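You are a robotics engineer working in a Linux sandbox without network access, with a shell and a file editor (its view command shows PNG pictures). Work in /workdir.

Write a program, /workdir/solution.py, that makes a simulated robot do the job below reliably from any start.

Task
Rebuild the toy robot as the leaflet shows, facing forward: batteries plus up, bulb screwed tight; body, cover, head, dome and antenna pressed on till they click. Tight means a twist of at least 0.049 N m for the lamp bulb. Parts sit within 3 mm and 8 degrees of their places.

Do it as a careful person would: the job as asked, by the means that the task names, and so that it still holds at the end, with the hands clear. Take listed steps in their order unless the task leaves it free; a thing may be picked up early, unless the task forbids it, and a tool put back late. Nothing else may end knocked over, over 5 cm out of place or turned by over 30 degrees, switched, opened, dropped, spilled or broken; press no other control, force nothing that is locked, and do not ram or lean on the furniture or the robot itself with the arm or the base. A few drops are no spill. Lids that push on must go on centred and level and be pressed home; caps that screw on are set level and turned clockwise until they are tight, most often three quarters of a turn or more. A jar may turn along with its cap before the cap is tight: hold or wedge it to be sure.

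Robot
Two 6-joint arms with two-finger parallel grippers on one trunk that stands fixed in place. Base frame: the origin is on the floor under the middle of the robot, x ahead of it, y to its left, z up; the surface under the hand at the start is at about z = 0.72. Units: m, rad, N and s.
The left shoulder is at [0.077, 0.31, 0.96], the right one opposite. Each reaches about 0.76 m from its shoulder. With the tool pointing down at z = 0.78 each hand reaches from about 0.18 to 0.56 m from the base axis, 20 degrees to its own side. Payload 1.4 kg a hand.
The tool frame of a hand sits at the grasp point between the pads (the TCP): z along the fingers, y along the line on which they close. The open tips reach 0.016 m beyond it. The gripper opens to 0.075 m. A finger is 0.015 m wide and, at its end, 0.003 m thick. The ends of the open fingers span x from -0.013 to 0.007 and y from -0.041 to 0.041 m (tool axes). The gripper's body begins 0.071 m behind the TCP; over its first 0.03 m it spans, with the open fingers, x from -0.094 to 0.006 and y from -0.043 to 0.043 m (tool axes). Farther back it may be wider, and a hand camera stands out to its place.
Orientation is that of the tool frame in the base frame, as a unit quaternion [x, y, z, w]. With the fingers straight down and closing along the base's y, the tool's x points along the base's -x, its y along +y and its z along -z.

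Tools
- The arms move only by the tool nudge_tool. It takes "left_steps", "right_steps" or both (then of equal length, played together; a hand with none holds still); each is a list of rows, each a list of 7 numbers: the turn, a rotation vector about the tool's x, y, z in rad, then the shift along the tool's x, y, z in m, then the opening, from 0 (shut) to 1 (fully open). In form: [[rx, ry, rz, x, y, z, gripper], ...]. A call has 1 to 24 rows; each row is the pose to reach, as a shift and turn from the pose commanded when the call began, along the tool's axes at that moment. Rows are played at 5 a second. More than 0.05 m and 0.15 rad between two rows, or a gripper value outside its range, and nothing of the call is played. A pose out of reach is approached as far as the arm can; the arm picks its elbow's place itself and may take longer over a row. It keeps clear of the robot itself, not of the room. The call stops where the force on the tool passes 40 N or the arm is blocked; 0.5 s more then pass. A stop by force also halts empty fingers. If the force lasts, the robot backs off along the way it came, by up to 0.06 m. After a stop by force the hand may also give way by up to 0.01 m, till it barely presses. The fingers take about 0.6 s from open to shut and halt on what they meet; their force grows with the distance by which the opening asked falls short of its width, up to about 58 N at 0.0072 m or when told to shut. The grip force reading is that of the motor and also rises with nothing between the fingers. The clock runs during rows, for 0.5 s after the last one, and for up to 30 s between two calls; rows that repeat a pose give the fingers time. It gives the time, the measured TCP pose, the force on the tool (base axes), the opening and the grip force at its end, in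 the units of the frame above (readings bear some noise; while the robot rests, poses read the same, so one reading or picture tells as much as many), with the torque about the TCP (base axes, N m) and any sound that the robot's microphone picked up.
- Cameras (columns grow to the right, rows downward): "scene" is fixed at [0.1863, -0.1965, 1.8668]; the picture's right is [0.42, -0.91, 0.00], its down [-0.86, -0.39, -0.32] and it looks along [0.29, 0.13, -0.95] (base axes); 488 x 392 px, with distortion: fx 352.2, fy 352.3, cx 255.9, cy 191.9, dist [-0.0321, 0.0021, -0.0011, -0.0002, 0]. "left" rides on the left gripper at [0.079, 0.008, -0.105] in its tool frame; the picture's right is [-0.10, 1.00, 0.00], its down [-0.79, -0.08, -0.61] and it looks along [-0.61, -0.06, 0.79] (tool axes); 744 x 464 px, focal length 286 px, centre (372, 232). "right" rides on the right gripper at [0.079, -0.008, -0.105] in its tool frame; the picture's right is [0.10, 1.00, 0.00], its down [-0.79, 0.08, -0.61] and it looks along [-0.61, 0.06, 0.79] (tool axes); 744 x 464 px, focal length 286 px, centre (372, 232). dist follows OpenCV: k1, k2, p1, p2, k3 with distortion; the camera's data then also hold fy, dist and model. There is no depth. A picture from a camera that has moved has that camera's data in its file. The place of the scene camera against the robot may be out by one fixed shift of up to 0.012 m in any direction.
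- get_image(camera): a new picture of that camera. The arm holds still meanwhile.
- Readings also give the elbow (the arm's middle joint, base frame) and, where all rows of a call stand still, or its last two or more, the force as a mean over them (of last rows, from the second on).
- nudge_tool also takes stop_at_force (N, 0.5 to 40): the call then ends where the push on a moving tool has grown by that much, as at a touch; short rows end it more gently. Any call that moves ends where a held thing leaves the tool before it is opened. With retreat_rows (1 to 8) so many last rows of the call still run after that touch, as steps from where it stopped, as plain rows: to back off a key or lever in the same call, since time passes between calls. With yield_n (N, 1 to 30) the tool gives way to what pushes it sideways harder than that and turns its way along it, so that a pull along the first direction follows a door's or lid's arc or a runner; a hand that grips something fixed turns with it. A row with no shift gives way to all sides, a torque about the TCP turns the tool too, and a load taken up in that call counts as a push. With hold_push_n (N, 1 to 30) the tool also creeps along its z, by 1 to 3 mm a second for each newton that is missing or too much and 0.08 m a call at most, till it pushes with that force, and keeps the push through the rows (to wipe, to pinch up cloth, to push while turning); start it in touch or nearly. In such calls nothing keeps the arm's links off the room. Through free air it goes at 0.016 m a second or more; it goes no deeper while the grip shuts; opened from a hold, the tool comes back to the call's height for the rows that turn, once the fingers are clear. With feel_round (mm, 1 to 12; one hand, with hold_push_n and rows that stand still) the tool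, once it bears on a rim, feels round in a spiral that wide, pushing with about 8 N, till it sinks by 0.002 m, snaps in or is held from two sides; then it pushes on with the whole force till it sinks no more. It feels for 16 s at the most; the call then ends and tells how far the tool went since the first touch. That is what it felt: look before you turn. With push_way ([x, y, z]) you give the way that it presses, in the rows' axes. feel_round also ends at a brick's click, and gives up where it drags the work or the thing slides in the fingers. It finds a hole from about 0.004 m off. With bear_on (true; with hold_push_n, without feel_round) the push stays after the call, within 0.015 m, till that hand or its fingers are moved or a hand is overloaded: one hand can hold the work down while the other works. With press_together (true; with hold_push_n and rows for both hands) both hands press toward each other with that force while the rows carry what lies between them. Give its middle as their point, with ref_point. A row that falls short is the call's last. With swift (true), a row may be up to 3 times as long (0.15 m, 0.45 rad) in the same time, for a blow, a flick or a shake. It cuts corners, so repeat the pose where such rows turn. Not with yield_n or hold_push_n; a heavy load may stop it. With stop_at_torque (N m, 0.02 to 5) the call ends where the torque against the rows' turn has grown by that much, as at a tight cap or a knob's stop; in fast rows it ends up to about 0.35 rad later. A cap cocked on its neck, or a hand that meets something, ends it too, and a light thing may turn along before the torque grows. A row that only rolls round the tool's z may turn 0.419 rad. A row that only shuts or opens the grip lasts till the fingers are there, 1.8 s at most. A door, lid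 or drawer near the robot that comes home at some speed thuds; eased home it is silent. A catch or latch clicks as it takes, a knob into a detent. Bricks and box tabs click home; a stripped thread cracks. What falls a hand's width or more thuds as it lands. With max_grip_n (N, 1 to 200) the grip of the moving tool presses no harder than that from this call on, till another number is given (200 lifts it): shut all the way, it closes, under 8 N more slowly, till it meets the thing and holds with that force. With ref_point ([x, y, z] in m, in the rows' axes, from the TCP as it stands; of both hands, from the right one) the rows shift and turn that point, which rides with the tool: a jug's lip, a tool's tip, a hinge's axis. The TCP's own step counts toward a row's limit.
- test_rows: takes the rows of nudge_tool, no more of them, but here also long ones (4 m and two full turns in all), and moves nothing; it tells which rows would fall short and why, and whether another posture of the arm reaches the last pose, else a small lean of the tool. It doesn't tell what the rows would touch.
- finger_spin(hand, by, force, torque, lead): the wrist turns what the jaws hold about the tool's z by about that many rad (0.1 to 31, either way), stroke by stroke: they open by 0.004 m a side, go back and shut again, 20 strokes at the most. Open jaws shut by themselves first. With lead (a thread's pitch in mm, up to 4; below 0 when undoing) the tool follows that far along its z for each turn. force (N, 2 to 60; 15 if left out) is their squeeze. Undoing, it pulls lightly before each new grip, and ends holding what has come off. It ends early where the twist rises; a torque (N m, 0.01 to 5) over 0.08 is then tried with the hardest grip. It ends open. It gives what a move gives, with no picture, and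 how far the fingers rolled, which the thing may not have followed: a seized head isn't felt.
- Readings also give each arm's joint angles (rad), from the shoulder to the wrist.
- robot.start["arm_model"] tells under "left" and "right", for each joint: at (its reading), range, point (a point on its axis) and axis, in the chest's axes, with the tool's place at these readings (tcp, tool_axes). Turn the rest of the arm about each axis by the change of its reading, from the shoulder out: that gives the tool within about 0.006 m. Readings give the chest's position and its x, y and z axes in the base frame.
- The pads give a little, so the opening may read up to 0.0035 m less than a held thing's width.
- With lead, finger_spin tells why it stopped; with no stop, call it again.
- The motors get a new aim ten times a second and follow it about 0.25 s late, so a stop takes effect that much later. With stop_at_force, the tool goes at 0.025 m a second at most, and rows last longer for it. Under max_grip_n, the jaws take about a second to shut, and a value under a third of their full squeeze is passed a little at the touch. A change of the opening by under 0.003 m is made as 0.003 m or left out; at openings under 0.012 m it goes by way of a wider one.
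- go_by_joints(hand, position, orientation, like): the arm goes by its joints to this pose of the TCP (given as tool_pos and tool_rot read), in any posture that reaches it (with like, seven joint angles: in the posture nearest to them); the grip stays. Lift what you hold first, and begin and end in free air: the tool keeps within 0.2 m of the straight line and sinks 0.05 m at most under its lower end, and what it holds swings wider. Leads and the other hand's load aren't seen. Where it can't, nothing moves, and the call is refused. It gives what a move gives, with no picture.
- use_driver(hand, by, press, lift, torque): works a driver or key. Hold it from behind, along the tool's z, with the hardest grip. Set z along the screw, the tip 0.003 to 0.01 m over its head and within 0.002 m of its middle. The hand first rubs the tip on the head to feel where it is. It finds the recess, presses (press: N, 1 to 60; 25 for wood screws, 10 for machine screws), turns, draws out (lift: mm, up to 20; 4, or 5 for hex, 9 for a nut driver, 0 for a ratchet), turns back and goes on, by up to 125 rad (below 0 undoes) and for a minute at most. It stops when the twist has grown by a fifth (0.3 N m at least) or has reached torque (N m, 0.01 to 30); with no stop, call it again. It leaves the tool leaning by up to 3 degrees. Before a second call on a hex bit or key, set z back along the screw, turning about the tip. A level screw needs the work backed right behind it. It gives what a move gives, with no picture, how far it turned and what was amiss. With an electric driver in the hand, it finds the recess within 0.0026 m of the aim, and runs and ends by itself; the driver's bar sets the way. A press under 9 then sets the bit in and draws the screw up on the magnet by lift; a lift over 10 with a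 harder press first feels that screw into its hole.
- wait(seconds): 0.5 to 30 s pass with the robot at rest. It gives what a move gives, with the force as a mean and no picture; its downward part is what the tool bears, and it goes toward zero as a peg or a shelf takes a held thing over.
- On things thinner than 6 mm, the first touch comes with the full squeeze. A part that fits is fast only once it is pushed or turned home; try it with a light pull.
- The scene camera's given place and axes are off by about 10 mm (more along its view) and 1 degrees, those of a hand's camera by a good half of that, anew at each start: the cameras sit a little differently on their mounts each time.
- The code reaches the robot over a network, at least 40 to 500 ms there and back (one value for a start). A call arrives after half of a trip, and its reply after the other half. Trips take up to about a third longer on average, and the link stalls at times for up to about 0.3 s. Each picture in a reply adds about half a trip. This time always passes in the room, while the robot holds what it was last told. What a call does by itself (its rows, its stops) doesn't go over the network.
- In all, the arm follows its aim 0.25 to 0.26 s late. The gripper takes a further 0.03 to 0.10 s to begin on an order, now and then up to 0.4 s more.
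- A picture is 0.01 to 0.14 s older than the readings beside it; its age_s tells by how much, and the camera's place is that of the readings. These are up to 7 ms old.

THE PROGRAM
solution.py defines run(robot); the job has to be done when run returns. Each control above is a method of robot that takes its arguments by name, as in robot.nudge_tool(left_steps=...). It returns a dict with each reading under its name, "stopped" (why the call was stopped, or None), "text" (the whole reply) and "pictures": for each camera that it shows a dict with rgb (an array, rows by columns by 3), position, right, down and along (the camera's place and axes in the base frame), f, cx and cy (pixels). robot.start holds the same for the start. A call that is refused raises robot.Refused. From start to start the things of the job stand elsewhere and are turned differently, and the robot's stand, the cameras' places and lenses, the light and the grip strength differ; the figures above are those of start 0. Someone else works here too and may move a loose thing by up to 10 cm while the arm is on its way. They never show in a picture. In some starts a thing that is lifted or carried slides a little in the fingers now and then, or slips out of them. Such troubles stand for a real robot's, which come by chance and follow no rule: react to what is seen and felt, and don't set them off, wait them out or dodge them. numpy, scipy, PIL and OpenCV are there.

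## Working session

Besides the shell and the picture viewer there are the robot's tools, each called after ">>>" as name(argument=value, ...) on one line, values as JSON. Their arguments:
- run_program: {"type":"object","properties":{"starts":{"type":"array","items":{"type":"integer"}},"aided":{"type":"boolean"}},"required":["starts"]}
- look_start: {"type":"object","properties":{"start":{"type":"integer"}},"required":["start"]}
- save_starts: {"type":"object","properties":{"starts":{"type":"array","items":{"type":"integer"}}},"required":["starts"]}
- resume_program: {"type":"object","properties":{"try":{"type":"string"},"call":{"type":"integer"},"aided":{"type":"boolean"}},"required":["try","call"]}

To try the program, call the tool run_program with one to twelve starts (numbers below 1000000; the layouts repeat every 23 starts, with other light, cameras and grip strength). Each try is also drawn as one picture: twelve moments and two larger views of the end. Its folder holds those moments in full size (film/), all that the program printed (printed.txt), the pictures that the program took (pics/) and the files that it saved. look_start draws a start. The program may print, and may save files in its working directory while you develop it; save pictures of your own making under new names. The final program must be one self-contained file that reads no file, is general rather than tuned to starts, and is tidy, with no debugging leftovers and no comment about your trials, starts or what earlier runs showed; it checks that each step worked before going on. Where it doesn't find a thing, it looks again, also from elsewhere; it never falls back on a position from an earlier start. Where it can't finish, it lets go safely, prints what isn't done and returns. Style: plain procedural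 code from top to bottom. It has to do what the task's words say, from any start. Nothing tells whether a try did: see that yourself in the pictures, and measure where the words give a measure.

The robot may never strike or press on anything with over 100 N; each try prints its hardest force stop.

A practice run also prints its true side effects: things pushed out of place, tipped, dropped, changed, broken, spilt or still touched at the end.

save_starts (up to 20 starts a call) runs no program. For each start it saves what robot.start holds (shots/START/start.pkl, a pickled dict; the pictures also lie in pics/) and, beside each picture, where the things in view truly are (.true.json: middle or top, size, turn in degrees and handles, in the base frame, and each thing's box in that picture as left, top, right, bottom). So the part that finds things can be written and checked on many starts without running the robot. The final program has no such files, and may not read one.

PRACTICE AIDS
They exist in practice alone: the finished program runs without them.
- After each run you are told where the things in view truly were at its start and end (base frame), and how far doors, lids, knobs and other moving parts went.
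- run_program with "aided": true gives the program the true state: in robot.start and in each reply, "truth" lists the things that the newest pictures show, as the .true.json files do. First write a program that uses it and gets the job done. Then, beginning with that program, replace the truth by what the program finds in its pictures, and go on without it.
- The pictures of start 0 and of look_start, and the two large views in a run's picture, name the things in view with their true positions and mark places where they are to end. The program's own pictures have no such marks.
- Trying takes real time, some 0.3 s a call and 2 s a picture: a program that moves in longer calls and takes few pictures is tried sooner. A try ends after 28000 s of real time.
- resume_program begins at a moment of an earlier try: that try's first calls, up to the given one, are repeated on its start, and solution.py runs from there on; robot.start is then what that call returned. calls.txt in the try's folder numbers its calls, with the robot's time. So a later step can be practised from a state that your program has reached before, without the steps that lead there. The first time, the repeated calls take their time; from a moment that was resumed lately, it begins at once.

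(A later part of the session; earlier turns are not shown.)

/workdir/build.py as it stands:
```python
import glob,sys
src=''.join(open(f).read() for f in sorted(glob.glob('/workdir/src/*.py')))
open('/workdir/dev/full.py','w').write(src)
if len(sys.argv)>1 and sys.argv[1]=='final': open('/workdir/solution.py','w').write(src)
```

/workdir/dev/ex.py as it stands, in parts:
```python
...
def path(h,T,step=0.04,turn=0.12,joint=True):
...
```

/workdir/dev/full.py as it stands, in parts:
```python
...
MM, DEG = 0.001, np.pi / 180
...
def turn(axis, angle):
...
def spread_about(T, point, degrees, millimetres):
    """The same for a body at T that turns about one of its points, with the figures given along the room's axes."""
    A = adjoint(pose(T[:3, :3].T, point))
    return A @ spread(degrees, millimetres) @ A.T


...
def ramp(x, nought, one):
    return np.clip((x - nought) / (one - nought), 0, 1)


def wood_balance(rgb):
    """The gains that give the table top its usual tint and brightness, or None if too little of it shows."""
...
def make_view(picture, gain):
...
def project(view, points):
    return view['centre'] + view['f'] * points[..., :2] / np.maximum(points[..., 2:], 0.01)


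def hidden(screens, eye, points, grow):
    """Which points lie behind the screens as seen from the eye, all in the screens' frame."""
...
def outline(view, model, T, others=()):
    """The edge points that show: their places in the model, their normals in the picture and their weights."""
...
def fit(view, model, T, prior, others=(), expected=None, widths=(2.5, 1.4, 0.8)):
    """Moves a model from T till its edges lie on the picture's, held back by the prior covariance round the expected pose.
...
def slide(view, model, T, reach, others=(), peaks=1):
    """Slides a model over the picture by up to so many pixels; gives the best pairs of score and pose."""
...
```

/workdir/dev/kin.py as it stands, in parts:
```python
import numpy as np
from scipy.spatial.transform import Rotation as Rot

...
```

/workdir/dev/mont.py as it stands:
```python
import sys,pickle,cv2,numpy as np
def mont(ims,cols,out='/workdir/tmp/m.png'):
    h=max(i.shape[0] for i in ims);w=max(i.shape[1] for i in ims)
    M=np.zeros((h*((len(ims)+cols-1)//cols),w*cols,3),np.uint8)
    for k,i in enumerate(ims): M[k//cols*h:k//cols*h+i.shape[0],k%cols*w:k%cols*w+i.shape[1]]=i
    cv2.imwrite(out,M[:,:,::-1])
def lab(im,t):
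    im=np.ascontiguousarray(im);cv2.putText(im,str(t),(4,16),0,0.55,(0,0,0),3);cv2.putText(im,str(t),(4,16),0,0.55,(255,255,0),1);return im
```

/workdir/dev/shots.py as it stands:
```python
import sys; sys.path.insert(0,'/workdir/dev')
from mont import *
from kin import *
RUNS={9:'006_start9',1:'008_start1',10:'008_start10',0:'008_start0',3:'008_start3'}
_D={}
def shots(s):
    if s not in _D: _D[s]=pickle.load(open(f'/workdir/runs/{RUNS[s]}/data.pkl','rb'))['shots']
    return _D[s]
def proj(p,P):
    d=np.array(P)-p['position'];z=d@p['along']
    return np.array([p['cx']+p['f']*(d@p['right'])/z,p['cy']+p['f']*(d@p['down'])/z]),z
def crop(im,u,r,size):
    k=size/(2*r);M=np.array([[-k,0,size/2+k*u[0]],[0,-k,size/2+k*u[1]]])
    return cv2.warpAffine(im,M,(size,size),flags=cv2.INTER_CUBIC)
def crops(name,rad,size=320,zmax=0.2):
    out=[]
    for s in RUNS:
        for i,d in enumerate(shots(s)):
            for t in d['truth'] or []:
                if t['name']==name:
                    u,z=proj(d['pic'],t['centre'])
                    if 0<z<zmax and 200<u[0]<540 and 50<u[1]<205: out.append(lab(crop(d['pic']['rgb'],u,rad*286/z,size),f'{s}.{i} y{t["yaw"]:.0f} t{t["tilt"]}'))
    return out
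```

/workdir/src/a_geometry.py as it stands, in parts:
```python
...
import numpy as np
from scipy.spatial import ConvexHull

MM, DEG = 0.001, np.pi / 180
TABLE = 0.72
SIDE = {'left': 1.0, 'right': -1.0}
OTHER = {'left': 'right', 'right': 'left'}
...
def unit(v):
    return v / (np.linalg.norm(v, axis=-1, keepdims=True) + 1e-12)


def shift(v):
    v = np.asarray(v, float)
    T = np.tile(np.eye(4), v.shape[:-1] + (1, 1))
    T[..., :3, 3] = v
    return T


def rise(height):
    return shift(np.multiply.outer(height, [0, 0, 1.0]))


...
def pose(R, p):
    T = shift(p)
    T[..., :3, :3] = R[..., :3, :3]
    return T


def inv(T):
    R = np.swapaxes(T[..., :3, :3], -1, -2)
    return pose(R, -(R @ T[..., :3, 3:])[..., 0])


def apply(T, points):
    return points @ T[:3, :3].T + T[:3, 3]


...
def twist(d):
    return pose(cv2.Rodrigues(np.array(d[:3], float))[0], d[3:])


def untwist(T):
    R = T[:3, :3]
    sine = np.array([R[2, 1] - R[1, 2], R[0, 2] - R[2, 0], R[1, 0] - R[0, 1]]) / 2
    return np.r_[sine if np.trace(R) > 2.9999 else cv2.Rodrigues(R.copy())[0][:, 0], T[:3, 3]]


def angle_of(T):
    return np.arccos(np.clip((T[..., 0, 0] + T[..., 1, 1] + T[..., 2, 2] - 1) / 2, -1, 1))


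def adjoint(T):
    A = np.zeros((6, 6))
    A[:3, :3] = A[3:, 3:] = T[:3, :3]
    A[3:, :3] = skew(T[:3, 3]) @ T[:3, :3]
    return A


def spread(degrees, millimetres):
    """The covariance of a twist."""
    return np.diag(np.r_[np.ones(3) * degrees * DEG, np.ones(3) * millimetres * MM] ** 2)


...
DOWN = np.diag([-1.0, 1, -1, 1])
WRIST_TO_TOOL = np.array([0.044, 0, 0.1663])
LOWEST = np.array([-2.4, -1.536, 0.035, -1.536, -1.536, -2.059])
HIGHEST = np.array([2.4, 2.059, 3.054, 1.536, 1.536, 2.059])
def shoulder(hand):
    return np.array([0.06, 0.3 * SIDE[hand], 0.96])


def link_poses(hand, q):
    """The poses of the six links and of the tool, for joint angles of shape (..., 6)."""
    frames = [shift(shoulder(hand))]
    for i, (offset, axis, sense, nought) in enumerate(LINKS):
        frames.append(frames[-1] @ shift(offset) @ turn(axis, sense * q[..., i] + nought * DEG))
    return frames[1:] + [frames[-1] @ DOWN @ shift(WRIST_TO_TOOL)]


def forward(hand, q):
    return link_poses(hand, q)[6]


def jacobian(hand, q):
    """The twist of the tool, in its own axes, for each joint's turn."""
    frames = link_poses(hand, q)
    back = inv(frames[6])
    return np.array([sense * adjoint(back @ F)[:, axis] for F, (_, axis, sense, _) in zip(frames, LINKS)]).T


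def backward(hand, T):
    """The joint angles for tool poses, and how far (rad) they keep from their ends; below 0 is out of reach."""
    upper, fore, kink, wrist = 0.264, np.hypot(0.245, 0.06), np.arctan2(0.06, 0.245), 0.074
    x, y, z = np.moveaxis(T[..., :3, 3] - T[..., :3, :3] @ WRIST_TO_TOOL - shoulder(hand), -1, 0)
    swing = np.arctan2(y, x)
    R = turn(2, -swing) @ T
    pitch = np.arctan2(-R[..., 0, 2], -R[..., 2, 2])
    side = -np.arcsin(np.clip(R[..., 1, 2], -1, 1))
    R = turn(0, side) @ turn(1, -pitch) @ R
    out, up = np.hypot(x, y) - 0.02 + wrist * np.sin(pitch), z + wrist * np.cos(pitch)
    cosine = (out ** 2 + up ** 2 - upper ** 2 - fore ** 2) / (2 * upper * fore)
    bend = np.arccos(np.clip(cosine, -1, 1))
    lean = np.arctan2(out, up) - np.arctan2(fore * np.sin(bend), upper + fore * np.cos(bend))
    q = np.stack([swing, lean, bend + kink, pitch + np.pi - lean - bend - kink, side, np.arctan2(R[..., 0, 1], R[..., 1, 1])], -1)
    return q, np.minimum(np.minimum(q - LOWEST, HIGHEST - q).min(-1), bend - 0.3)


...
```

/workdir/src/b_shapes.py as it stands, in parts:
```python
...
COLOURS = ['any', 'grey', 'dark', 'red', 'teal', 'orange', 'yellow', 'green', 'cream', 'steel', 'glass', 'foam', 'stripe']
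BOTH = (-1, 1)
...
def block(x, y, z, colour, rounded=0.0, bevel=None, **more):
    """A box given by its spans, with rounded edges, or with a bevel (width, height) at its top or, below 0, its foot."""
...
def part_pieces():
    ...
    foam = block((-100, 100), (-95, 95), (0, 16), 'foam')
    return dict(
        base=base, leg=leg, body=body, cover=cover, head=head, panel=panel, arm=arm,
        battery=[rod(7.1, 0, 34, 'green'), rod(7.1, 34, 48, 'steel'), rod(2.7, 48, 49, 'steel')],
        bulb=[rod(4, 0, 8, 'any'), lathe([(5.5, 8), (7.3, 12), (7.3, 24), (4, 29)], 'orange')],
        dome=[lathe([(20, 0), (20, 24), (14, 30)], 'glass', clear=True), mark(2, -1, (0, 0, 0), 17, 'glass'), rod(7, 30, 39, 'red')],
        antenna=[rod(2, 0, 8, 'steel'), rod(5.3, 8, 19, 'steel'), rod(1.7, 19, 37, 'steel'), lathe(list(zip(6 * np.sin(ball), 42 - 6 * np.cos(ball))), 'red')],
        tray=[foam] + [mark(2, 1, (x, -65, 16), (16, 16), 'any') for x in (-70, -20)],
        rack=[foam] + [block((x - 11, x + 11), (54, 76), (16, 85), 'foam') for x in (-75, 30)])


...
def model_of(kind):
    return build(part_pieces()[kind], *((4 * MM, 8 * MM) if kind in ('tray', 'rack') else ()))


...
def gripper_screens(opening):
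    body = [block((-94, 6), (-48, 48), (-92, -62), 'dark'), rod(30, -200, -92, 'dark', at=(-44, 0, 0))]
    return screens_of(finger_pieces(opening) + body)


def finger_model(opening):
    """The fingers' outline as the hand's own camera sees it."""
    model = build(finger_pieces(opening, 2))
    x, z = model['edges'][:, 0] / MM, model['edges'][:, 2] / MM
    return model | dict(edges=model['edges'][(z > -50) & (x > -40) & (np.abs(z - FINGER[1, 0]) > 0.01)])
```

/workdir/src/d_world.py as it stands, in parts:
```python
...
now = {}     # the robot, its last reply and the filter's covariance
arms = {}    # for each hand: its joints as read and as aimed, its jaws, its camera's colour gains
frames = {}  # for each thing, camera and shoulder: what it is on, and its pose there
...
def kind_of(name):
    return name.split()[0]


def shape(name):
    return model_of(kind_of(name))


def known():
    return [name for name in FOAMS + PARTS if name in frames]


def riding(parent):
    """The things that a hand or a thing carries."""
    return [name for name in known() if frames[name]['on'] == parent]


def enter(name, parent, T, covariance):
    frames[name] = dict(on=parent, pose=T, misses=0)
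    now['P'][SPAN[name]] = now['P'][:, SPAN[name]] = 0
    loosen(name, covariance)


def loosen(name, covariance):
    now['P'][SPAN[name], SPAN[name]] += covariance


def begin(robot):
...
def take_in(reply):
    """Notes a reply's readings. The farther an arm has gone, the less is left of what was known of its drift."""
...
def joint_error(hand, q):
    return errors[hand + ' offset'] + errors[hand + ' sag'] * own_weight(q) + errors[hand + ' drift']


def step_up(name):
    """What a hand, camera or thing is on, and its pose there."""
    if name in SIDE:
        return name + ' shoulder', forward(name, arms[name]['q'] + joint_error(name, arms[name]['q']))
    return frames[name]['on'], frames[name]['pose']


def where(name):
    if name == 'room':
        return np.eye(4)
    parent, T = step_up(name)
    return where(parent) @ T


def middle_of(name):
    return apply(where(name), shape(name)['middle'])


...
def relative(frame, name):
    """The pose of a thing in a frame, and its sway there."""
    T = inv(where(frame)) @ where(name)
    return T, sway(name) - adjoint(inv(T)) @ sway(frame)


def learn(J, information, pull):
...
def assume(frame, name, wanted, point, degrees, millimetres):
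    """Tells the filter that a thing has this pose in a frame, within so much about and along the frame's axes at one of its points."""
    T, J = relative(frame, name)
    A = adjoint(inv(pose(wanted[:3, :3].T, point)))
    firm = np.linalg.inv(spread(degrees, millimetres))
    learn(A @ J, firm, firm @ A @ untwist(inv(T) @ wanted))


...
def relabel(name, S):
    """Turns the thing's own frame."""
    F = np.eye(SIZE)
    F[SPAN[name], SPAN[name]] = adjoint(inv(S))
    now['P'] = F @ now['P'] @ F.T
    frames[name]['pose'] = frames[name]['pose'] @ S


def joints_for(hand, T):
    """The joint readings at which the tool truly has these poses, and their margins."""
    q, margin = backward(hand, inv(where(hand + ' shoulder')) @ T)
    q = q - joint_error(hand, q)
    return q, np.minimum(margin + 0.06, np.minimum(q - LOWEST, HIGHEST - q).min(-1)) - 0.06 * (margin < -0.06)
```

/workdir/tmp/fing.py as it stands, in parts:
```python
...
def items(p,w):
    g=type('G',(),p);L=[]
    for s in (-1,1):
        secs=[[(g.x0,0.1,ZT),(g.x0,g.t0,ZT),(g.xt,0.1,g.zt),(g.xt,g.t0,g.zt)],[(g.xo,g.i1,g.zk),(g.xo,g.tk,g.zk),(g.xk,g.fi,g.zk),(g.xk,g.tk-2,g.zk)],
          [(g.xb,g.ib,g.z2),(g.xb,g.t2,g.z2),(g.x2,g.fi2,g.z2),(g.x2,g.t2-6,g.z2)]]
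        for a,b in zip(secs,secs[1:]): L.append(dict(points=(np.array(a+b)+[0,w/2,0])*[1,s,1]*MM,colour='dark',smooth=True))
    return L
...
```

```bash
cd /workdir; python - <<'E'
import re
s=open('src/a_geometry.py').read()
s=s.replace("LOWEST = np.array([-2.4, -1.536, 0.035, -1.536, -1.536, -2.059])","LOWEST = np.array([-2.4, -1.536, 0.5, -1.536, -1.536, -2.059])")
s=s.replace('"""The joint angles for tool poses, and how far (rad) they keep from their ends; below 0 is out of reach."""','"""The joint angles for tool poses. Out of reach, the elbow comes out straight, which is beyond its range."""')
s=s.replace("""    q = np.stack([swing, lean, bend + kink, pitch + np.pi - lean - bend - kink, side, np.arctan2(R[..., 0, 1], R[..., 1, 1])], -1)
    return q, np.minimum(np.minimum(q - LOWEST, HIGHEST - q).min(-1), bend - 0.3)
""","""    return np.stack([swing, lean, bend + kink, pitch + np.pi - lean - bend - kink, side, np.arctan2(R[..., 0, 1], R[..., 1, 1])], -1)


def leeway(q):
    \"\"\"How far (rad) the joints keep from their ends; below 0 is out of reach.\"\"\"
    return np.minimum(q - LOWEST, HIGHEST - q).min(-1)
""")
s=s.replace("from scipy.spatial import ConvexHull\n","from scipy.optimize import lsq_linear\nfrom scipy.sparse.csgraph import dijkstra\nfrom scipy.spatial import ConvexHull\nfrom scipy.spatial.transform import Rotation\n")
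open('src/a_geometry.py','w').write(s)
s=open('src/d_world.py').read()
s=s[:s.index('def joints_for')]+'''def tool_at(hand, q):
    return where(hand + ' shoulder') @ forward(hand, q + joint_error(hand, q))


def joints_for(hand, T):
    """The joint readings at which the tool truly has these poses."""
    q = backward(hand, inv(where(hand + ' shoulder')) @ T)
    return q - joint_error(hand, q)
'''
s=s.replace("""        return name + ' shoulder', forward(name, arms[name]['q'] + joint_error(name, arms[name]['q']))""","""        return name + ' shoulder', forward(name, arms[name]['q'] + joint_error(name, arms[name]['q']))""")
open('src/d_world.py','w').write(s)
E
cat > src/e_room.py <<'E'


# ---------------------------------------------------------------- Keeping clear of things

AMPLE = 0.03
TRUNK = 0.14


@functools.cache
def gripper_balls(opening):
    """Balls (x, y, z, radius) that fill the fingers and then the gripper's body and camera, for an opening in mm."""
    balls = []
    for z, count in ((13.5, 4), (9.5, 5), (5, 5), (0, 5), (-6, 5), (-13, 5), (-22, 4), (-32, 4), (-44, 3), (-57, 4)):
        x, inner, outer = np.reshape([np.interp(-z, -FINGER[:, 0], column) for column in FINGER[:, 1:].T], (2, 3)).T
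        radius = (outer - inner) / 2
        ends = np.c_[x + radius * BOTH, inner + radius + opening / 2, [z, z], radius]
        balls += [ball * [1, s, 1, 1] for ball in np.linspace(*ends, count) for s in BOTH]
    balls += [(x, y, -77, 16) for x in (-80, -56, -32, -8) for y in (-34, -12, 12, 34)]
    balls += [(-44, 0, z, 34) for z in (-110, -140, -170)] + [(0, 0, -105, 15), (25, 0, -108, 15), (52, 0, -112, 16), (84, 0, -110, 22)]
    return np.array(balls) * MM


def placed(T, balls):
    points = balls[:, :3] @ np.swapaxes(T[..., :3, :3], -1, -2) + T[..., None, :3, 3]
    return np.concatenate([points, np.broadcast_to(balls[:, 3:], points.shape[:-1] + (1,))], -1)


def thing_balls(name):
    points = np.vstack([shape(name)['skin'][:60, :3], shape(name)['corners'][::len(shape(name)['corners']) // 24 + 1]])
    return np.c_[points, np.zeros(len(points))]


def hand_balls(hand):
    """The gripper and what it holds, in the tool's frame."""
    load = [placed(frames[name]['pose'], thing_balls(name)) for name in riding(hand)]
    return np.vstack([gripper_balls(round(arms[hand]['width'] / MM))] + load)


def arm_balls(hand, q):
    links = link_poses(hand, q + joint_error(hand, q))
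    elbow, wrist, last = (links[i][..., :3, 3] for i in (2, 3, 4))
    points = np.stack([elbow + (wrist - elbow) * k / 4 for k in range(5)] + [last], -2)
    return np.concatenate([points, np.full(points.shape[:-1] + (1,), 0.045)], -1)


def gap_to(model, T, balls):
    """The least distance from each set of balls to a model at T, up to an ample one."""
    flat, prisms = balls.reshape(-1, 4), model['prisms']
    gap = np.full(len(flat), AMPLE)
    points = apply(inv(T), flat[:, :3])
    low, high = model['corners'].min(0), model['corners'].max(0)
    near = np.flatnonzero(np.maximum(low - points, points - high).max(1) < flat[:, 3] + AMPLE)
    d = np.abs(points[near, None] - prisms[:, :3]) - prisms[:, 3:6]
    side = np.linalg.norm(np.maximum(d[..., :2], 0), axis=2) + np.minimum(d[..., :2].max(2), 0) - prisms[:, 6]
    d = np.hypot(np.maximum(side, 0), np.maximum(d[..., 2], 0)) + np.minimum(np.maximum(side, d[..., 2]), 0)
    gap[near] = np.minimum(AMPLE, d.min(1) - flat[near, 3])
    return gap.reshape(balls.shape[:-1]).min(-1)


def gap_to_room(balls, leave_out=()):
    """The same to the table, the robot's trunk and all that stands about."""
    gap = np.minimum((balls[..., [0, 2]] - balls[..., 3:] - [TRUNK, TABLE]).min((-1, -2)), AMPLE)
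    low, high = (balls[..., :3] - balls[..., 3:]).reshape(-1, 3).min(0), (balls[..., :3] + balls[..., 3:]).reshape(-1, 3).max(0)
    for name in known() + ['shop'] * ('shop' in now):
        T = now['shop'] if name == 'shop' else where(name)
        middle = apply(T, shape(name)['middle'])
        if name not in leave_out and np.linalg.norm(middle - np.clip(middle, low, high)) < shape(name)['radius'] + AMPLE:
            gap = np.minimum(gap, gap_to(shape(name), T, balls))
    return gap


def gap_to_arm(hand, q, balls):
    """The same to an arm at these joint angles."""
    own = hand_balls(hand)
    own = np.vstack([placed(tool_at(hand, q), own[(own[:, 3] > 0.005) | (np.arange(len(own)) % 5 == 0)]), arm_balls(hand, q)])
    flat = balls.reshape(-1, 4)
    gap = np.full(len(flat), AMPLE)
    reach = flat[:, 3:] + 0.045 + AMPLE
    near = np.flatnonzero(((flat[:, :3] > own[:, :3].min(0) - reach) & (flat[:, :3] < own[:, :3].max(0) + reach)).all(1))
    gap[near] = np.minimum(AMPLE, (cdist(flat[near, :3], own[:, :3]) - own[:, 3]).min(1) - flat[near, 3] - 0.008)
    return gap.reshape(balls.shape[:-1]).min(-1)


def gap_at(hand, q, other_arm=True):
    """How clear of everything the arm, with its jaws and load as they are, would be at these joint angles."""
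    balls = np.concatenate([placed(tool_at(hand, q), hand_balls(hand)), arm_balls(hand, q)], -2)
    gap = gap_to_room(balls, riding(hand) + riding(OTHER[hand]))
    return np.minimum(gap, gap_to_arm(OTHER[hand], arms[OTHER[hand]]['q'], balls)) if other_arm else gap


def travel_of(a, b):
    """About how far (m) the gripper goes between two sets of joint angles."""
    return np.linalg.norm((a - b) * [0.45, 0.45, 0.35, 0.2, 0.17, 0.1], axis=-1)


def find_way(hand, goal):
    """Closely spaced joint angles that lead clear of everything to the goal, and the gap at each; None if there is no way."""
    ends = np.array([arms[hand]['q'], goal])
    tools, end_gaps = tool_at(hand, ends), gap_at(hand, ends)
    if end_gaps[1] < -2 * MM:
        return None
    inward = unit((shoulder(hand) - tools[:, :3, 3]) * [1, 1, 0])
    asides = [shift(inward * back + [0, 0, up]) @ tools for up in (0.02, 0.05, 0.1, 0.17) for back in (0, 0.04, 0.12)]
    asides += [tools @ rise(-back) for back in (0.03, 0.07, 0.12)]
    chance = np.random.default_rng(1)
    strays = ends[0] + chance.random((50, 1)) * (ends[1] - ends[0]) + chance.normal([0, -0.4, 0.1, 0, 0, 0], 0.3, (50, 6))
    nodes = np.vstack([joints_for(hand, np.vstack(asides)), strays])
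    nodes = nodes[leeway(nodes) > 0.05]
    nodes = np.vstack([ends, nodes[gap_at(hand, nodes) > min(0.008, end_gaps.min())]])
    cost, legs = travel_of(nodes[:, None], nodes) + 0.04, {}
    for _ in range(150):
        came_from, route = dijkstra(cost, indices=1, return_predecessors=True)[1], [0]
        while route[-1] > 1 or len(route) == 1:
            route.append(came_from[route[-1]])
        if route[-1] < 0:
            return None
        for a, b in zip(route, route[1:]):
            if (a, b) not in legs:
                q = np.linspace(nodes[a], nodes[b], int(travel_of(nodes[a], nodes[b]) / 0.008) + 2)[1:]
                legs[a, b] = q, gap_at(hand, q)
                needed = np.minimum(0.018, (end_gaps - 2 * MM + 0.15 * travel_of(q[:, None], ends)).min(1))
                if (legs[a, b][1] < needed).any():
                    cost[a, b] = cost[b, a] = np.inf
                    break
        else:
            return [np.concatenate(part) for part in zip(*[legs[leg] for leg in zip(route, route[1:])])]
    return None
E
cat > src/f_motion.py <<'E'


# ---------------------------------------------------------------- Moving soft arms

SLIDING = np.array([4.5, 21, 12, 10, 10, 9]) * 1e-3      # how far a moving joint trails its aim
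STICKING = np.array([9, 26, 18, 15, 15, 13]) * 1e-3      # how far the aim must lead before a joint breaks loose
CREEPING = np.array([0.07, 0.016, 0.03, 0.05, 0.05, 0.08])  # the share of a smaller lead that it makes up in a second
STIFFNESS = np.array([80, 80, 80, 10, 10, 10.0])
ROW_TIME = 0.2


def play(hand, aims, opening=None, **options):
    """Plays joint aims as rows, and gives the replies' text. After a stop the arm is eased where it stands."""
    arm, text = arms[hand], ''
    arm['opening'] = arm['opening'] if opening is None else min(opening, 75 * MM)
    aims, rows = np.clip(aims, LOWEST - [0, 0, 0.1, 0, 0, 0], HIGHEST), []
    for a, b in zip([arm['aim'], *aims], aims):
        step = inv(forward(hand, a)) @ forward(hand, b)
        rows += list(np.linspace(a, b, int(max(np.linalg.norm(step[:3, 3]) / 0.044, angle_of(step) / 0.135)) + 2)[1:])
    for first in range(0, len(rows), 24):
        steps = inv(forward(hand, arm['aim'])) @ forward(hand, np.array(rows[first:first + 24]))
        steps = [untwist(step).tolist() + [float(np.clip(arm['opening'] / (75 * MM), 0, 1))] for step in steps]
        reply = now['robot'].nudge_tool(**{hand + '_steps': steps}, **options)
        take_in(reply)
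        arm['aim'], text = rows[first + len(steps) - 1], text + reply['text']
        if reply['stopped']:
            ease(hand)
            raise RuntimeError(f'the {hand} arm was stopped ({reply["stopped"]})')
    return text


def ease(hand):
    """Sets the arm's aim to where it stands."""
    arm = arms[hand]
    arm['aim'] = np.clip(arm['q'] + arm['bias'], LOWEST - [0, 0, 0.1, 0, 0, 0], HIGHEST)
    T = forward(hand, arm['aim'])
    try:
        take_in(now['robot'].go_by_joints(hand=hand, position=T[:3, 3].tolist(), orientation=Rotation.from_matrix(T[:3, :3]).as_quat().tolist()))
    except now['robot'].Refused:
        print(f'The {hand} arm could not be eased.')


def follow(hand, way, opening=None, **options):
    """Leads the joints along a way by as much as they trail, and leaves them unstrained at its end."""
    arm = arms[hand]
    steps = np.diff([arm['q'], *way], axis=0)
    sense = np.tanh(np.diff([arm['q'], *way], axis=0) / 0.0007)
    aims = way + SLIDING * sense + arm['bias']
    text = play(hand, [*aims, aims[-1], aims[-1], way[-1] + arm['bias']], opening, **options)
    slid = np.abs(steps[-4:].sum(0)) > 0.015
    arm['bias'] = arm['bias'] + 0.2 * slid * np.clip(way[-1] - arm['q'], -0.008, 0.008)
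    return text


def glide(hand, T, pace=0.008, opening=None, **options):
    """Moves the tool in a straight line, by so much a row."""
    start = where(hand)
    change = untwist(inv(start) @ T)
    count = int(max(np.linalg.norm(change[3:]), 0.1 * np.linalg.norm(change[:3])) / pace) + 2
    way = joints_for(hand, np.array([start @ twist(change * (k + 1) / count) for k in range(count)]))
    if leeway(way).min() < -0.02:
        raise RuntimeError(f'a pose is out of the {hand} arm\'s reach')
    return follow(hand, way, opening, **options)


def go(hand, goal):
    """Takes the arm to these joint angles by a clear way, slowly where that is narrow. The other arm makes room if it must."""
    found = find_way(hand, goal)
    if found is None and travel_of(arms[OTHER[hand]]['q'], home(OTHER[hand])) > 0.03 and travel_of(goal, home(hand)) > 0:
        go(OTHER[hand], home(OTHER[hand]))
        found = find_way(hand, goal)
    if found is None:
        raise RuntimeError(f'the {hand} arm has no clear way')
    way = np.vstack([arms[hand]['q'], found[0]])
    pace = np.minimum(np.clip(1.4 * found[1], 0.01, 0.04), 0.007 + 0.7 * travel_of(way[1:], goal))
    rows = np.r_[0, np.cumsum(travel_of(way[1:], way[:-1]) / pace)]
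    times = np.linspace(0, rows[-1], int(rows[-1]) + 2)[1:]
    follow(hand, np.array([np.interp(times, rows, joint) for joint in way.T]).T)
    if np.abs(arms[hand]['q'] - goal).max() > 0.06:
        ease(hand)
        raise RuntimeError(f'the {hand} arm fell short')


def home(hand):
    return backward(hand, shift([0.29, 0.4 * SIDE[hand], 0.97]) @ DOWN)


def set_jaws(hand, opening, **options):
    return play(hand, [arms[hand]['q'] + arms[hand]['bias']], opening, **options)


def point_rates(hand, point):
    """How each joint turns the tool and shifts one of its points, in the room's axes."""
    q = arms[hand]['q']
    return adjoint(inv(pose(where(hand)[:3, :3].T, point))) @ jacobian(hand, q + joint_error(hand, q))


def miss_of(hand, T, point):
    """The turn and the shift of one of the tool's points that are still to be made, in the room's axes."""
    tool = where(hand)
    return np.r_[untwist(T @ inv(tool))[:3], apply(T, point) - apply(tool, point)]


def creep(hand, T, point, degrees, millimetres):
    """Brings the tool and one of its points this near to a pose, with leads too small to make the joints jump."""
    arm, weight = arms[hand], 1 / np.sqrt(np.diag(spread(degrees, millimetres)))
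    for _ in range(7):
        miss = weight * miss_of(hand, T, point)
        if np.linalg.norm(miss) < 1:
            return
        rates = weight[:, None] * point_rates(hand, point)
        for count in (5, 9, 15, 23):
            most = 0.75 * STICKING * CREEPING * count * ROW_TIME
            step = most * lsq_linear(np.vstack([rates * most, 0.05 * np.eye(6)]), np.r_[miss, np.zeros(6)], (-1, 1)).x
            if np.linalg.norm(rates @ step - miss) < 0.4:
                break
        aims = arm['q'] + arm['bias'] + step / (CREEPING * count * ROW_TIME) + np.linspace(0 * step, step, count)
        play(hand, [*aims, arm['q'] + arm['bias'] + step])
E
sed -i 's/^from scipy.spatial.transform import Rotation/from scipy.spatial.distance import cdist\nfrom scipy.spatial.transform import Rotation/' src/a_geometry.py
export OMP_NUM_THREADS=1; python - <<'E'
import sys; sys.path.insert(0,'dev')
from shots import *
mont([lab(cv2.resize(shots(9)[i]['pic']['rgb'][::-1,::-1],None,fx=1,fy=1),i) for i in (0,3)]+[cv2.resize(cv2.imread('shots/1/pics/000_scene.png')[60:330,200:488,::-1],(744,464*0+697))[:464]]+[shots(1)[10]['pic']['rgb'][::-1,::-1]],2)
for i in (0,1,2,3,4,5): p=shots(9)[i]['pic'];print(p['position'],p['along'])
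print([ (t['name'],t['centre'],t['size'],t['yaw'],t['tilt']) for i in range(6) for t in shots(9)[i]['truth'] if t['name'] not in ('robot arm','robot head','antenna','lamp bulb','shoulder cover','lamp dome','track base')][:6])
E
```

```text
[ 0.5693 -0.4045  0.9198] [ 0.984  -0.0206  0.1768]
[ 0.5188 -0.4039  0.8783] [ 0.9975 -0.0415 -0.0573]
[ 0.5661 -0.4927  0.9156] [ 0.9823 -0.0554  0.1788]
[ 0.5173 -0.4906  0.8775] [ 0.9968 -0.0564 -0.0569]
[ 0.5676 -0.58    0.9153] [ 0.9818 -0.0522  0.1824]
[ 0.5196 -0.5814  0.8776] [ 0.9967 -0.0543 -0.0598]Traceback (most recent call last):
  File "<stdin>", line 5, in <module>
KeyError: 'size'
```

View /workdir/tmp/m.png

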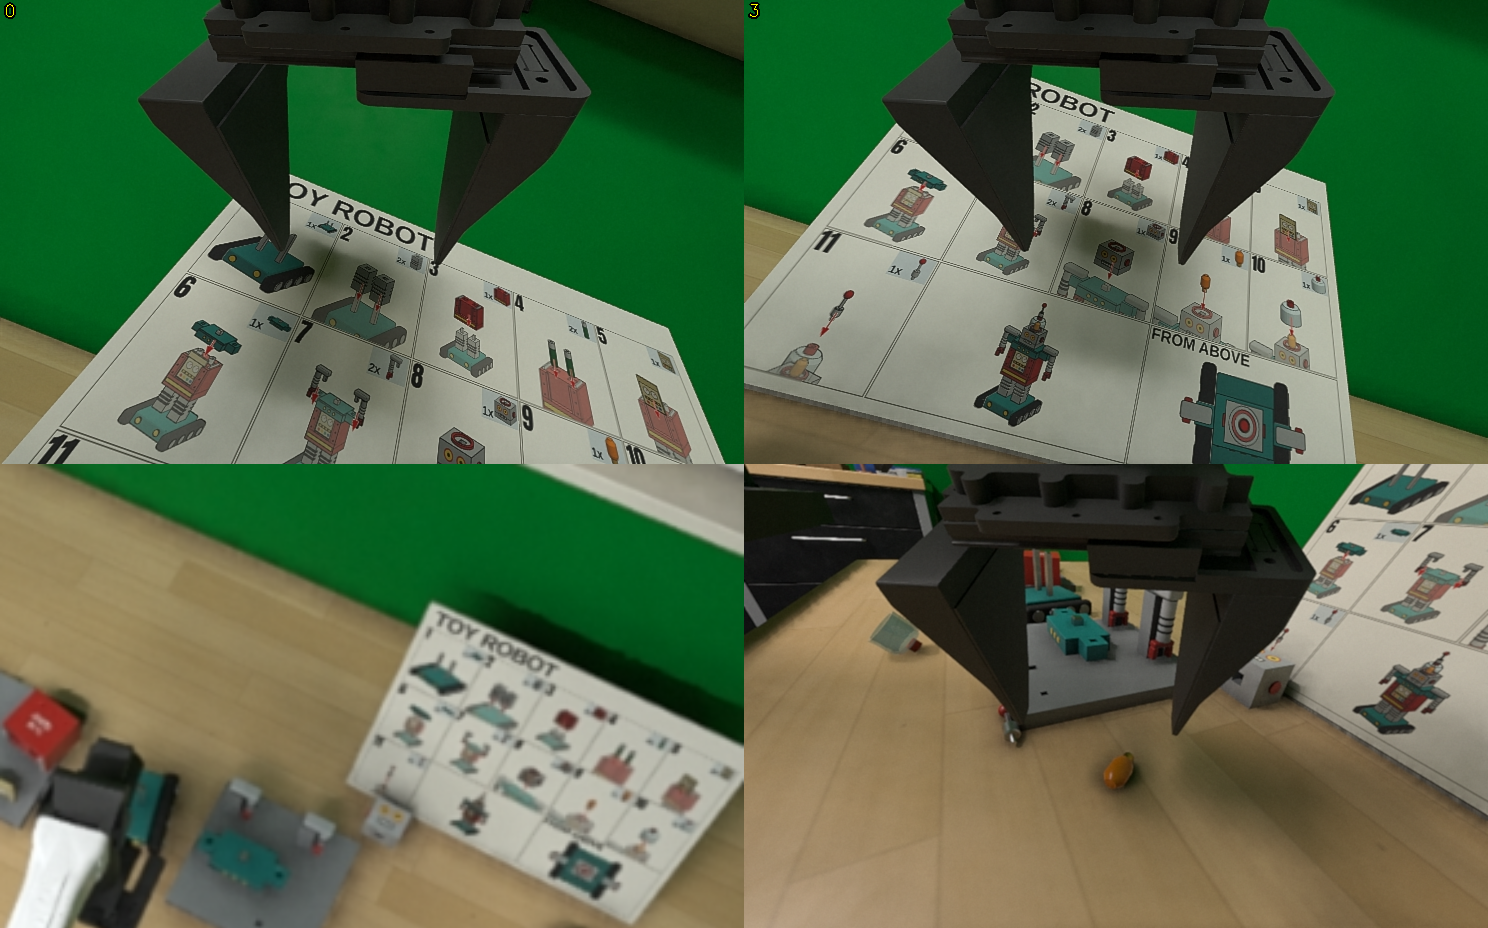

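```bash
cd /workdir; python - <<'E'
s=open('src/b_shapes.py').read()
s=s.replace("""for x in (-75, 30)])
""","""for x in (-75, 30)],
        shop=[block((40, 470), (174, 300), (0, 40), 'any'), block((40, 470), (195, 330), (40, 260), 'any'), block((400, 600), (-140, 50), (0, 50), 'any')])
""")
s=s.replace("*((4 * MM, 8 * MM) if kind in ('tray', 'rack') else ()))","*dict(tray=(4 * MM, 8 * MM), rack=(4 * MM, 8 * MM), shop=(0.1, 0.05)).get(kind, ()))")
open('src/b_shapes.py','w').write(s)
E
cat > src/g_sight.py <<'E'


# ---------------------------------------------------------------- Seeing where things are

UP, X, Y = (0, 0), 0, 1
# For each kind: the colour that gives it away, the least and most of it that shows (square mm), and the ways it may lie (axis, degrees).
LOOKS = dict(
    rack=('foam', 6000, 50000, [UP]), tray=('foam', 6000, 50000, [UP]), base=('teal', 2500, 12000, [UP]),
    body=('red', 1500, 10000, [(X, 90), (Y, 90), (Y, -90), UP, (X, -90)]), cover=('teal', 1500, 9000, [UP]),
    head=('red', 25, 800, [UP, (X, 90), (X, -90), (Y, 90), (Y, -90), (X, 180)]), arm=('red', 50, 900, [UP, (X, 90), (X, -90)]),
    panel=('cream', 400, 3500, [UP, (X, 90), (X, -90)]), leg=('stripe', 50, 1200, [UP, (X, 90), (Y, 90)]),
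    battery=('green', 80, 800, [UP, (X, 90)]), dome=('red', 40, 330, [UP, (X, 90), (X, 137), (X, 180)]),
    bulb=('orange', 70, 450, [UP, (X, 90)]), antenna=('red', 40, 200, [(X, 90)]))
ROUND = ('battery', 'bulb', 'dome', 'antenna')
TWO_FACED = ('base', 'body', 'panel', 'cover', 'head')
FOUND, SURE = 0.62, 0.75


def lying(kind, way):
    """The pose of a thing that lies in this way on the ground, with its middle over the origin."""
    R, model = turn(way[0], way[1] * DEG), model_of(kind)
    return shift(-np.r_[apply(R, model['middle'])[:2], apply(R, model['corners'])[:, 2].min()]) @ R


def headings(kind, way, step):
    whole = step if kind in ROUND and way[1] % 180 == 0 else 180 if kind == 'leg' else 360
    return turn(2, np.arange(0, whole, step) * DEG)


def screens_for(eye, name, point, radius):
    """The grippers and the things that may hide a ball from a camera's pose."""
    screens = [(gripper_screens(round(arms[hand]['width'] / MM)), inv(where(hand)) @ eye, 1 * MM) for hand in SIDE]
    ray = point - eye[:3, 3]
    for other in known():
        to = middle_of(other) - eye[:3, 3]
        nearest = np.clip(to @ ray / (ray @ ray), 0, 1) * ray
        if other != name and np.linalg.norm(to - nearest) < radius + shape(other)['radius']:
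            screens.append((shape(other)['screens'], inv(where(other)) @ eye, -0.7 * MM))
    return screens


def believe(view, model, T, J, found, coarseness=0.25):
    """Hands a fit to the filter. However many edges it rests on, it is good only to a part of a pixel."""
    point = apply(found['pose'], model['middle'])
    pixel, ray = coarseness * point[2] / view['f'], unit(apply(inv(found['pose']), np.zeros(3)) - model['middle'])
    A = adjoint(shift(model['middle']))
    floor = np.diag([model['radius'] ** -2] * 3 + [1.0] * 3)
    floor[3:, 3:] += np.outer(ray, ray) * (point[2] / model['radius']) ** 2
    soften = np.linalg.inv(np.eye(6) + found['information'] @ A @ floor @ A.T * pixel ** 2) * ramp(found['score'], 0.3, 0.8) ** 2
    learn(J, soften @ found['information'], soften @ (found['pull'] + found['information'] @ untwist(inv(T) @ found['pose'])))


def fit_near(view, model, T, prior, others):
    """Fits a model that is expected at T, sliding it into place first where that is in doubt."""
    A = adjoint(shift(-model['middle']))
    about = A @ prior @ A.T
    scale = view['f'] / apply(T, model['middle'])[2]
    aside = scale * np.sqrt(np.trace((T[:3, :3] @ about[3:, 3:] @ T[:3, :3].T)[:2, :2]))
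    turned = scale * model['radius'] * np.sqrt(np.trace(about[:3, :3]) / 6)
    starts = [T] * int(aside < 4) + [start for _, start in slide(view, model, T, 3 * aside + 4, others, 2) if aside > 1.5]
    widths = [width for width in (6, 4) if width < 2 * turned] + [2.5, 1.4, 0.8]
    return max((fit(view, model, start, prior, others, T, widths) for start in starts or [T]), key=lambda found: found['score'])


def sight(view, hand, name):
    """Corrects a thing's place by a picture. Gives how well it showed, or None if too little of it is in view."""
    model, frame = shape(name), frames[name]
    T, J = relative(hand + ' camera', name)
    if apply(T, model['middle'])[2] < 0.04:
        return None
    others = screens_for(where(hand + ' camera'), name, middle_of(name), model['radius'])
    shown = outline(view, model, T, others)[2].sum()
    if shown < 9 or shown < 0.25 * outline(view | dict(centre=view['size'] * 5, size=view['size'] * 10), model, T)[2].sum():
        return None
    prior = J @ now['P'] @ J.T + spread(0.1, 0.1)
    found = fit_near(view, model, T, prior, others)
    if found['score'] < SURE:
        moved = spread_about(where(name), model['middle'], 5, 5)
        second = fit_near(view, model, T, prior + moved, others)
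        if second['score'] > max(FOUND, found['score'] + 0.07) and second['shown'] > 0.7 * shown:
            found = second
            loosen(name, moved)
    frame['misses'] = (frame['misses'] + 1) * (found['score'] < 0.45)
    if not frame['misses']:
        believe(view, model, T, J, found)
        if kind_of(name) in TWO_FACED:
            this, reverse = (fit(view, model, found['pose'] @ turn(2, a), spread(0.3, 0.3), others, None, [0.8])['score'] for a in (0, np.pi))
            frame['facing'] = min(frame.get('facing', 0) + this - reverse, 0.3)
            if frame['facing'] < -0.04 and frame['on'] not in PARTS and not riding(name):
                relabel(name, turn(2, np.pi))
                frame['facing'] *= -1
        rest_on_ground(name)
    return found['score']


def ground_under(points):
    """The height of the table or of the foam under each point."""
    height = np.full(len(points), TABLE)
    for foam in set(FOAMS) & set(frames):
        height[(np.abs(apply(inv(where(foam)), points)[:, :2]) < [0.1, 0.095]).all(1)] = TABLE + 0.016
    return height


def rest_on_ground(name):
    """Once a thing is seen to lie flat on the table or on foam, tells the filter that it does so exactly."""
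    frame, kind, T = frames[name], kind_of(name), where(name)
    if frame['on'] != 'room' or frame.get('resting'):
        return
    middle, corners = middle_of(name), apply(T, shape(name)['corners'])
    ground = np.full(1, TABLE) if name in FOAMS else ground_under(corners + 0.004 * unit(corners - middle))
    for way in LOOKS[kind][3]:
        flat = lying(kind, way)
        up = flat[2, :3] if kind not in ROUND else np.r_[np.linalg.norm(flat[2, :2]) * unit(T[2, :2]), flat[2, 2]]
        tilt = np.cross(T[:3, :3] @ up, [0, 0, 1])
        height = ground[0] + apply(flat, shape(name)['middle'])[2]
        sunk = ground[0] > TABLE and way == UP and kind in ('battery', 'panel', 'bulb', 'arm')
        if np.ptp(ground) == 0 and not sunk and T[2, :3] @ up > np.cos(8 * DEG) and abs(height - middle[2]) < (0.03 if name in FOAMS else 0.008):
            wanted = shift([*middle[:2], height]) @ twist([*tilt, 0, 0, 0]) @ shift(-middle) @ T
            slack = 3 if kind in ROUND and way != UP else 0.15
            assume('room', name, wanted, shape(name)['middle'], [slack, slack, 1e3], [1e4, 1e4, 0.4])
            frame['resting'] = True


def ray_point(view, eye, pixel, height):
    """Where a pixel's ray meets a height, and at what depth."""
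    ray = eye[:3, :3] @ np.r_[(pixel - view['centre']) / view['f'], 1]
    depth = (height - eye[2, 3]) / min(ray[2], -1e-6)
    return eye[:3, 3] + depth * ray, depth


def loose_patches(view, hand, kind):
    """The pixels in the middle of those patches of a kind's colour on the table that no known thing accounts for."""
    colour, least, most = LOOKS[kind][:3]
    eye, mask = where(hand + ' camera'), (view['colours'][COLOURS.index(colour)] > 128).astype(np.uint8)
    covers = [(gripper_screens(round(arms[h]['width'] / MM)), where(h)) for h in SIDE if colour in ('stripe', 'foam') or h == hand]
    covers += [(shape(name)['screens'], where(name)) for name in known() if (name in FOAMS) == (colour == 'foam') and not frames[name]['misses']
               and (colour == 'stripe' or COLOURS.index(colour) in shape(name)['skin'][:, 6])]
    covers += [(shape('shop')['screens'], now['shop'])] if 'shop' in now else []
    for screens, T in covers:
        for corners in screens['corners']:
            corners = apply(inv(eye) @ T, corners)
            if corners[:, 2].min() > 0.01:
                ring = cv2.convexHull(np.round(project(view, corners)).astype(np.int32))
                cv2.polylines(cv2.fillConvexPoly(mask, ring, 0), [ring], True, 0, 7)
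    mask = cv2.morphologyEx(mask, cv2.MORPH_OPEN if colour == 'foam' else cv2.MORPH_CLOSE, np.ones((5, 5), np.uint8))
    _, _, boxes, pixels = cv2.connectedComponentsWithStats(mask)
    patches = []
    for area, pixel in sorted(zip(boxes[1:, 4], pixels[1:]), key=lambda patch: -patch[0])[:40]:
        point, depth = ray_point(view, eye, pixel, TABLE + 0.025)
        area *= (depth / view['f'] / MM) ** 2 * depth / np.linalg.norm(point - eye[:3, 3])
        if least < area < most and 0.24 < point[0] < 0.78 and abs(point[1]) < 0.68 and depth < 0.45:
            patches.append(pixel)
    return patches[:5]


def search(view, hand, name, pixel):
    """The best fit of a thing, lying in any of its ways, that puts its telling colour on a pixel."""
    kind, model, eye = kind_of(name), shape(name), where(hand + ' camera')
    point, depth = ray_point(view, eye, pixel, TABLE + 0.025)
    others = screens_for(eye, name, point, 1.5 * model['radius'])
    size = model['radius'] * view['f'] / depth
    telling, tries = model['skin'][model['skin'][:, 6] == COLOURS.index(LOOKS[kind][0])], []
    for way in LOOKS[kind][3]:
        for T in rise(TABLE + 0.008 * (kind not in FOAMS + ['base'])) @ headings(kind, way, 7.5 if name in FOAMS else 15) @ lying(kind, way):
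            facing = np.maximum(telling[:, 3:6] @ T[:3, :3].T @ unit(eye[:3, 3] - point), 0) + 1e-6
            spot = apply(T, facing @ telling[:, :3] / facing.sum())
            tries += slide(view, model, inv(eye) @ shift(ray_point(view, eye, pixel, spot[2])[0] - spot) @ T, 0.55 * size + 4, others[:2])
    fits, centre = [], shift(model['middle'])
    for score, T in sorted(tries, key=lambda pair: -pair[0])[:5]:
        for step in (14 * DEG, 14 * DEG, 7 * DEG) * (kind in ('head', 'body', 'dome')):
            turns = [T @ centre @ turn(axis, s * step) @ inv(centre) for axis in range(3) for s in BOTH]
            score, T = max([(score, T)] + [pair for U in turns for pair in slide(view, model, U, 6, others[:2])], key=lambda pair: pair[0])
        prior = spread_about(eye @ T, model['middle'], 8, 12)
        fits.append(fit(view, model, T, prior, others, None, [w for w in (6, 4) if w < size / 10] + [2.5, 2, 1.4, 0.8]))
    return max(fits, key=merit, default=dict(score=0.0, shown=0.0))


def merit(found):
    return found['score'] * found['shown'] / (found['shown'] + 3)


def adopt(view, hand, name, found):
    """Takes a thing that a search has found into the filter."""
    T = where(hand + ' camera') @ found['pose']
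    enter(name, 'room', T, spread_about(T, shape(name)['middle'], 15, 40))
    believe(view, shape(name), *relative(hand + ' camera', name), found)
    rest_on_ground(name)
    if name == 'rack':
        now.setdefault('shop', where(name))


def spot_things(view, hand):
    """Searches a picture for all that is missing, the large things first."""
    for kind in LOOKS:
        for pixel in loose_patches(view, hand, kind):
            wanted = [name for name in FOAMS + PARTS if kind_of(name) == kind and (name not in frames or frames[name]['misses'] and frames[name]['on'] == 'room')]
            if wanted:
                found = search(view, hand, wanted[0], pixel)
                if merit(found) > FOUND:
                    adopt(view, hand, wanted[0], found)


def take_view(hand):
    picture = now['robot'].get_image(camera=hand)['pictures'][hand]
    gain = wood_balance(picture['rgb'])
    arms[hand]['gain'] = arms[hand]['gain'] if gain is None else gain
    return make_view(picture, arms[hand]['gain'])


def look(hand, names=None):
    """Takes a picture and corrects these things' places by it, or all places, searching it also for what is missing."""
    view = take_view(hand)
    scores = {name: sight(view, hand, name) or 0.0 for name in names or known() if name in frames}
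    if names is None:
        spot_things(view, hand)
    return scores


def sight_fingers(view, hand):
    """Finds from the fingers in its picture how a camera sits on its hand."""
    model = finger_model(arms[hand]['width'] / MM)
    T, J = relative(hand + ' camera', hand)
    prior = J @ now['P'] @ J.T + spread(0.1, 0.1)
    starts = [pair for depth in np.arange(-15, 16, 5) * MM for pair in slide(view, model, rise(depth) @ T, 70)]
    fits = [fit(view, model, start, prior, (), T, (4, 2.5, 1.4, 0.8)) for start in [T] + [s for _, s in sorted(starts, key=lambda pair: -pair[0])[:3]]]
    found = max(fits, key=lambda f: f['edges'])
    if found['edges'] > 0.6:
        believe(view, model, T, J, found, 1.0)
    return found['edges'] > 0.6


def aim_camera(hand, points, distance, tilt, across=None, beside=()):
    """Takes a camera to where it sees these points from about this far and this many degrees off the vertical.

    It looks across a given way if it can, and keeps clear of the other arm at the joint angles beside it.
    """
    target = points.mean(0)
    grid = np.meshgrid(np.arange(-180, 180, 15), np.arange(10, 81, 10), np.arange(-90, 91, 22.5), np.array([0.88, 1, 1.15, 1.35, 1.6]) * distance)
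    azimuth, slope, roll, far = (values.ravel() for values in grid)
    gaze = shift(target) @ turn(2, azimuth * DEG) @ turn(1, np.pi - slope * DEG) @ turn(2, (roll + 90) * DEG) @ rise(-far)
    eyes = gaze @ turn(0, -23 * DEG)
    q = joints_for(hand, eyes @ inv(frames[hand + ' camera']['pose']))
    cost = 0.7 * travel_of(q, arms[hand]['q']) + ((slope - tilt) / 35) ** 2 + 2 * np.abs(np.log(far / distance)) + (roll / 200) ** 2
    cost += 0 if across is None else 2 * (gaze[:, :3, 2] @ unit(across)) ** 2
    order = np.flatnonzero(leeway(q) > 0.08)
    order, choices = order[np.argsort(cost[order])], []
    for batch in np.split(order, range(60, len(order), 60)):
        clear = gap_at(hand, q[batch], False) if len(batch) else []
        for other in beside:
            clear = np.minimum(clear, gap_to_arm(OTHER[hand], other, np.concatenate([placed(tool_at(hand, q[batch]), hand_balls(hand)), arm_balls(hand, q[batch])], 1)))
        for k in batch[np.greater(clear, 0.018)][:20]:
            unseen = np.zeros(len(points), bool)
            for screens, eye, _ in screens_for(eyes[k], None, target, 0.03):
                if len(beside) or screens is not gripper_screens(round(arms[hand]['width'] / MM)):
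                    unseen |= hidden(screens, eye[:3, 3], apply(eye @ inv(eyes[k]), points), -1.5 * MM)
            choices.append((cost[k] + 2.5 * unseen.mean(), k))
        if len(choices) >= 20:
            break
    for _, k in sorted(choices)[:4]:
        try:
            return go(hand, q[k])
        except RuntimeError as trouble:
            print(f'Trying another viewpoint: {trouble}.')
    raise RuntimeError(f'the {hand} camera has no view of the place')
E
cat > dev/t_survey.py <<'E'
exec(open('/workdir/dev/full.py').read())
import pickle
def run(robot):
    rec=[]
    class R:
        Refused=robot.Refused; start=robot.start
        def __getattr__(s,n):
            def f(**k):
                r=getattr(robot,n)(**k); rec.append((n,k,dict(r),{h:arms[h]['aim'].copy() for h in SIDE})); return r
            return f
    begin(R())
    try:
        for hand in SIDE:
            s=SIDE[hand]
            go(hand,backward(hand,shift([0.31,0.43*s,0.87])@DOWN))
            for w in (40,75):
                set_jaws(hand,w*MM); print(sight_fingers(take_view(hand),hand),end=' ')
            for x,y,d,t in {'left':[(0.58,0.3,0.33,30),(0.58,0.08,0.33,30),(0.42,0.0,0.3,20),(0.42,0.25,0.3,20)],'right':[(0.58,-0.45,0.33,30),(0.58,-0.2,0.33,30),(0.42,-0.2,0.3,20),(0.42,-0.45,0.3,20)]}[hand]:
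                aim_camera(hand,np.array([[x,y,0.74]]),d,t); take_view(hand)
            go(hand,home(hand))
    finally:
        pickle.dump(dict(start=dict(robot.start),rec=rec),open('rec.pkl','wb'))
E
cat > dev/fake.py <<'E'
"""a perfect robot for logic tests"""
import numpy as np,pickle
class Fake:
    class Refused(Exception): pass
    def __init__(s,G,start):
        s.G=G; s.start=pickle.load(open(f'/workdir/shots/{start}/start.pkl','rb')); s.n=0; s.rows=0; s.pics=0
        s.q={h:G['read_joints'](h,s.start) for h in G['SIDE']}; s.C={h:G['forward'](h,s.q[h]) for h in s.q}; s.w={h:0.075 for h in s.q}
    def reply(s):
        r=dict(stopped=None,text='',t=0); s.n+=1
        for h,q in s.q.items():
            g=-s.G['SIDE'][h]
            r[h+'_joint angles']=[g*q[0],q[1],0,q[2],q[3],g*q[4]+np.pi/2,g*q[5]]; r[h+'_tool_pos']=s.G['forward'](h,q)[:3,3]; r[h+'_gripper_width']=s.w[h]
        return r
    def nudge_tool(s,**k):
        G=s.G
        for h in s.q:
            if h+'_steps' in k:
                rows=np.array(k[h+'_steps']); assert len(rows)<=24; s.rows+=len(rows)
                P=[np.eye(4)]+[G['twist'](r[:6]) for r in rows]
                for a,b in zip(P,P[1:]): assert np.linalg.norm((G['inv'](a)@b)[:3,3])<0.05 and G['angle_of'](G['inv'](a)@b)<0.15
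                s.C[h]=s.C[h]@P[-1]; s.q[h]=G['backward'](h,s.C[h]); s.w[h]=rows[-1,6]*0.075
        return s.reply()
    def go_by_joints(s,hand,position,orientation):
        s.C[hand]=s.G['pose'](s.G['Rotation'].from_quat(orientation).as_matrix(),position); return s.reply()
    def get_image(s,camera):
        s.pics+=1
        print(camera,np.round(s.G['where'](camera+' camera')[:3,3],3),np.round(s.G['where'](camera+' camera')[:3,2],2),np.round(s.q[camera],2),s.rows)
        return dict(pictures={camera:s.start['pictures'][camera]})
E
python build.py; cd tmp; export OMP_NUM_THREADS=1; time python - <<'E'
import sys; sys.path.insert(0,'../dev')
exec(open('../dev/t_survey.py').read())
from fake import Fake
run(Fake(globals(),0))
E
```

```text
Traceback (most recent call last):
  File "<stdin>", line 4, in <module>
  File "<string>", line 15, in run
  File "<string>", line 914, in go
  File "<string>", line 917, in go
RuntimeError: the right arm has no clear way

real	0m0.397s
user	0m0.290s
sys	0m0.055s
```

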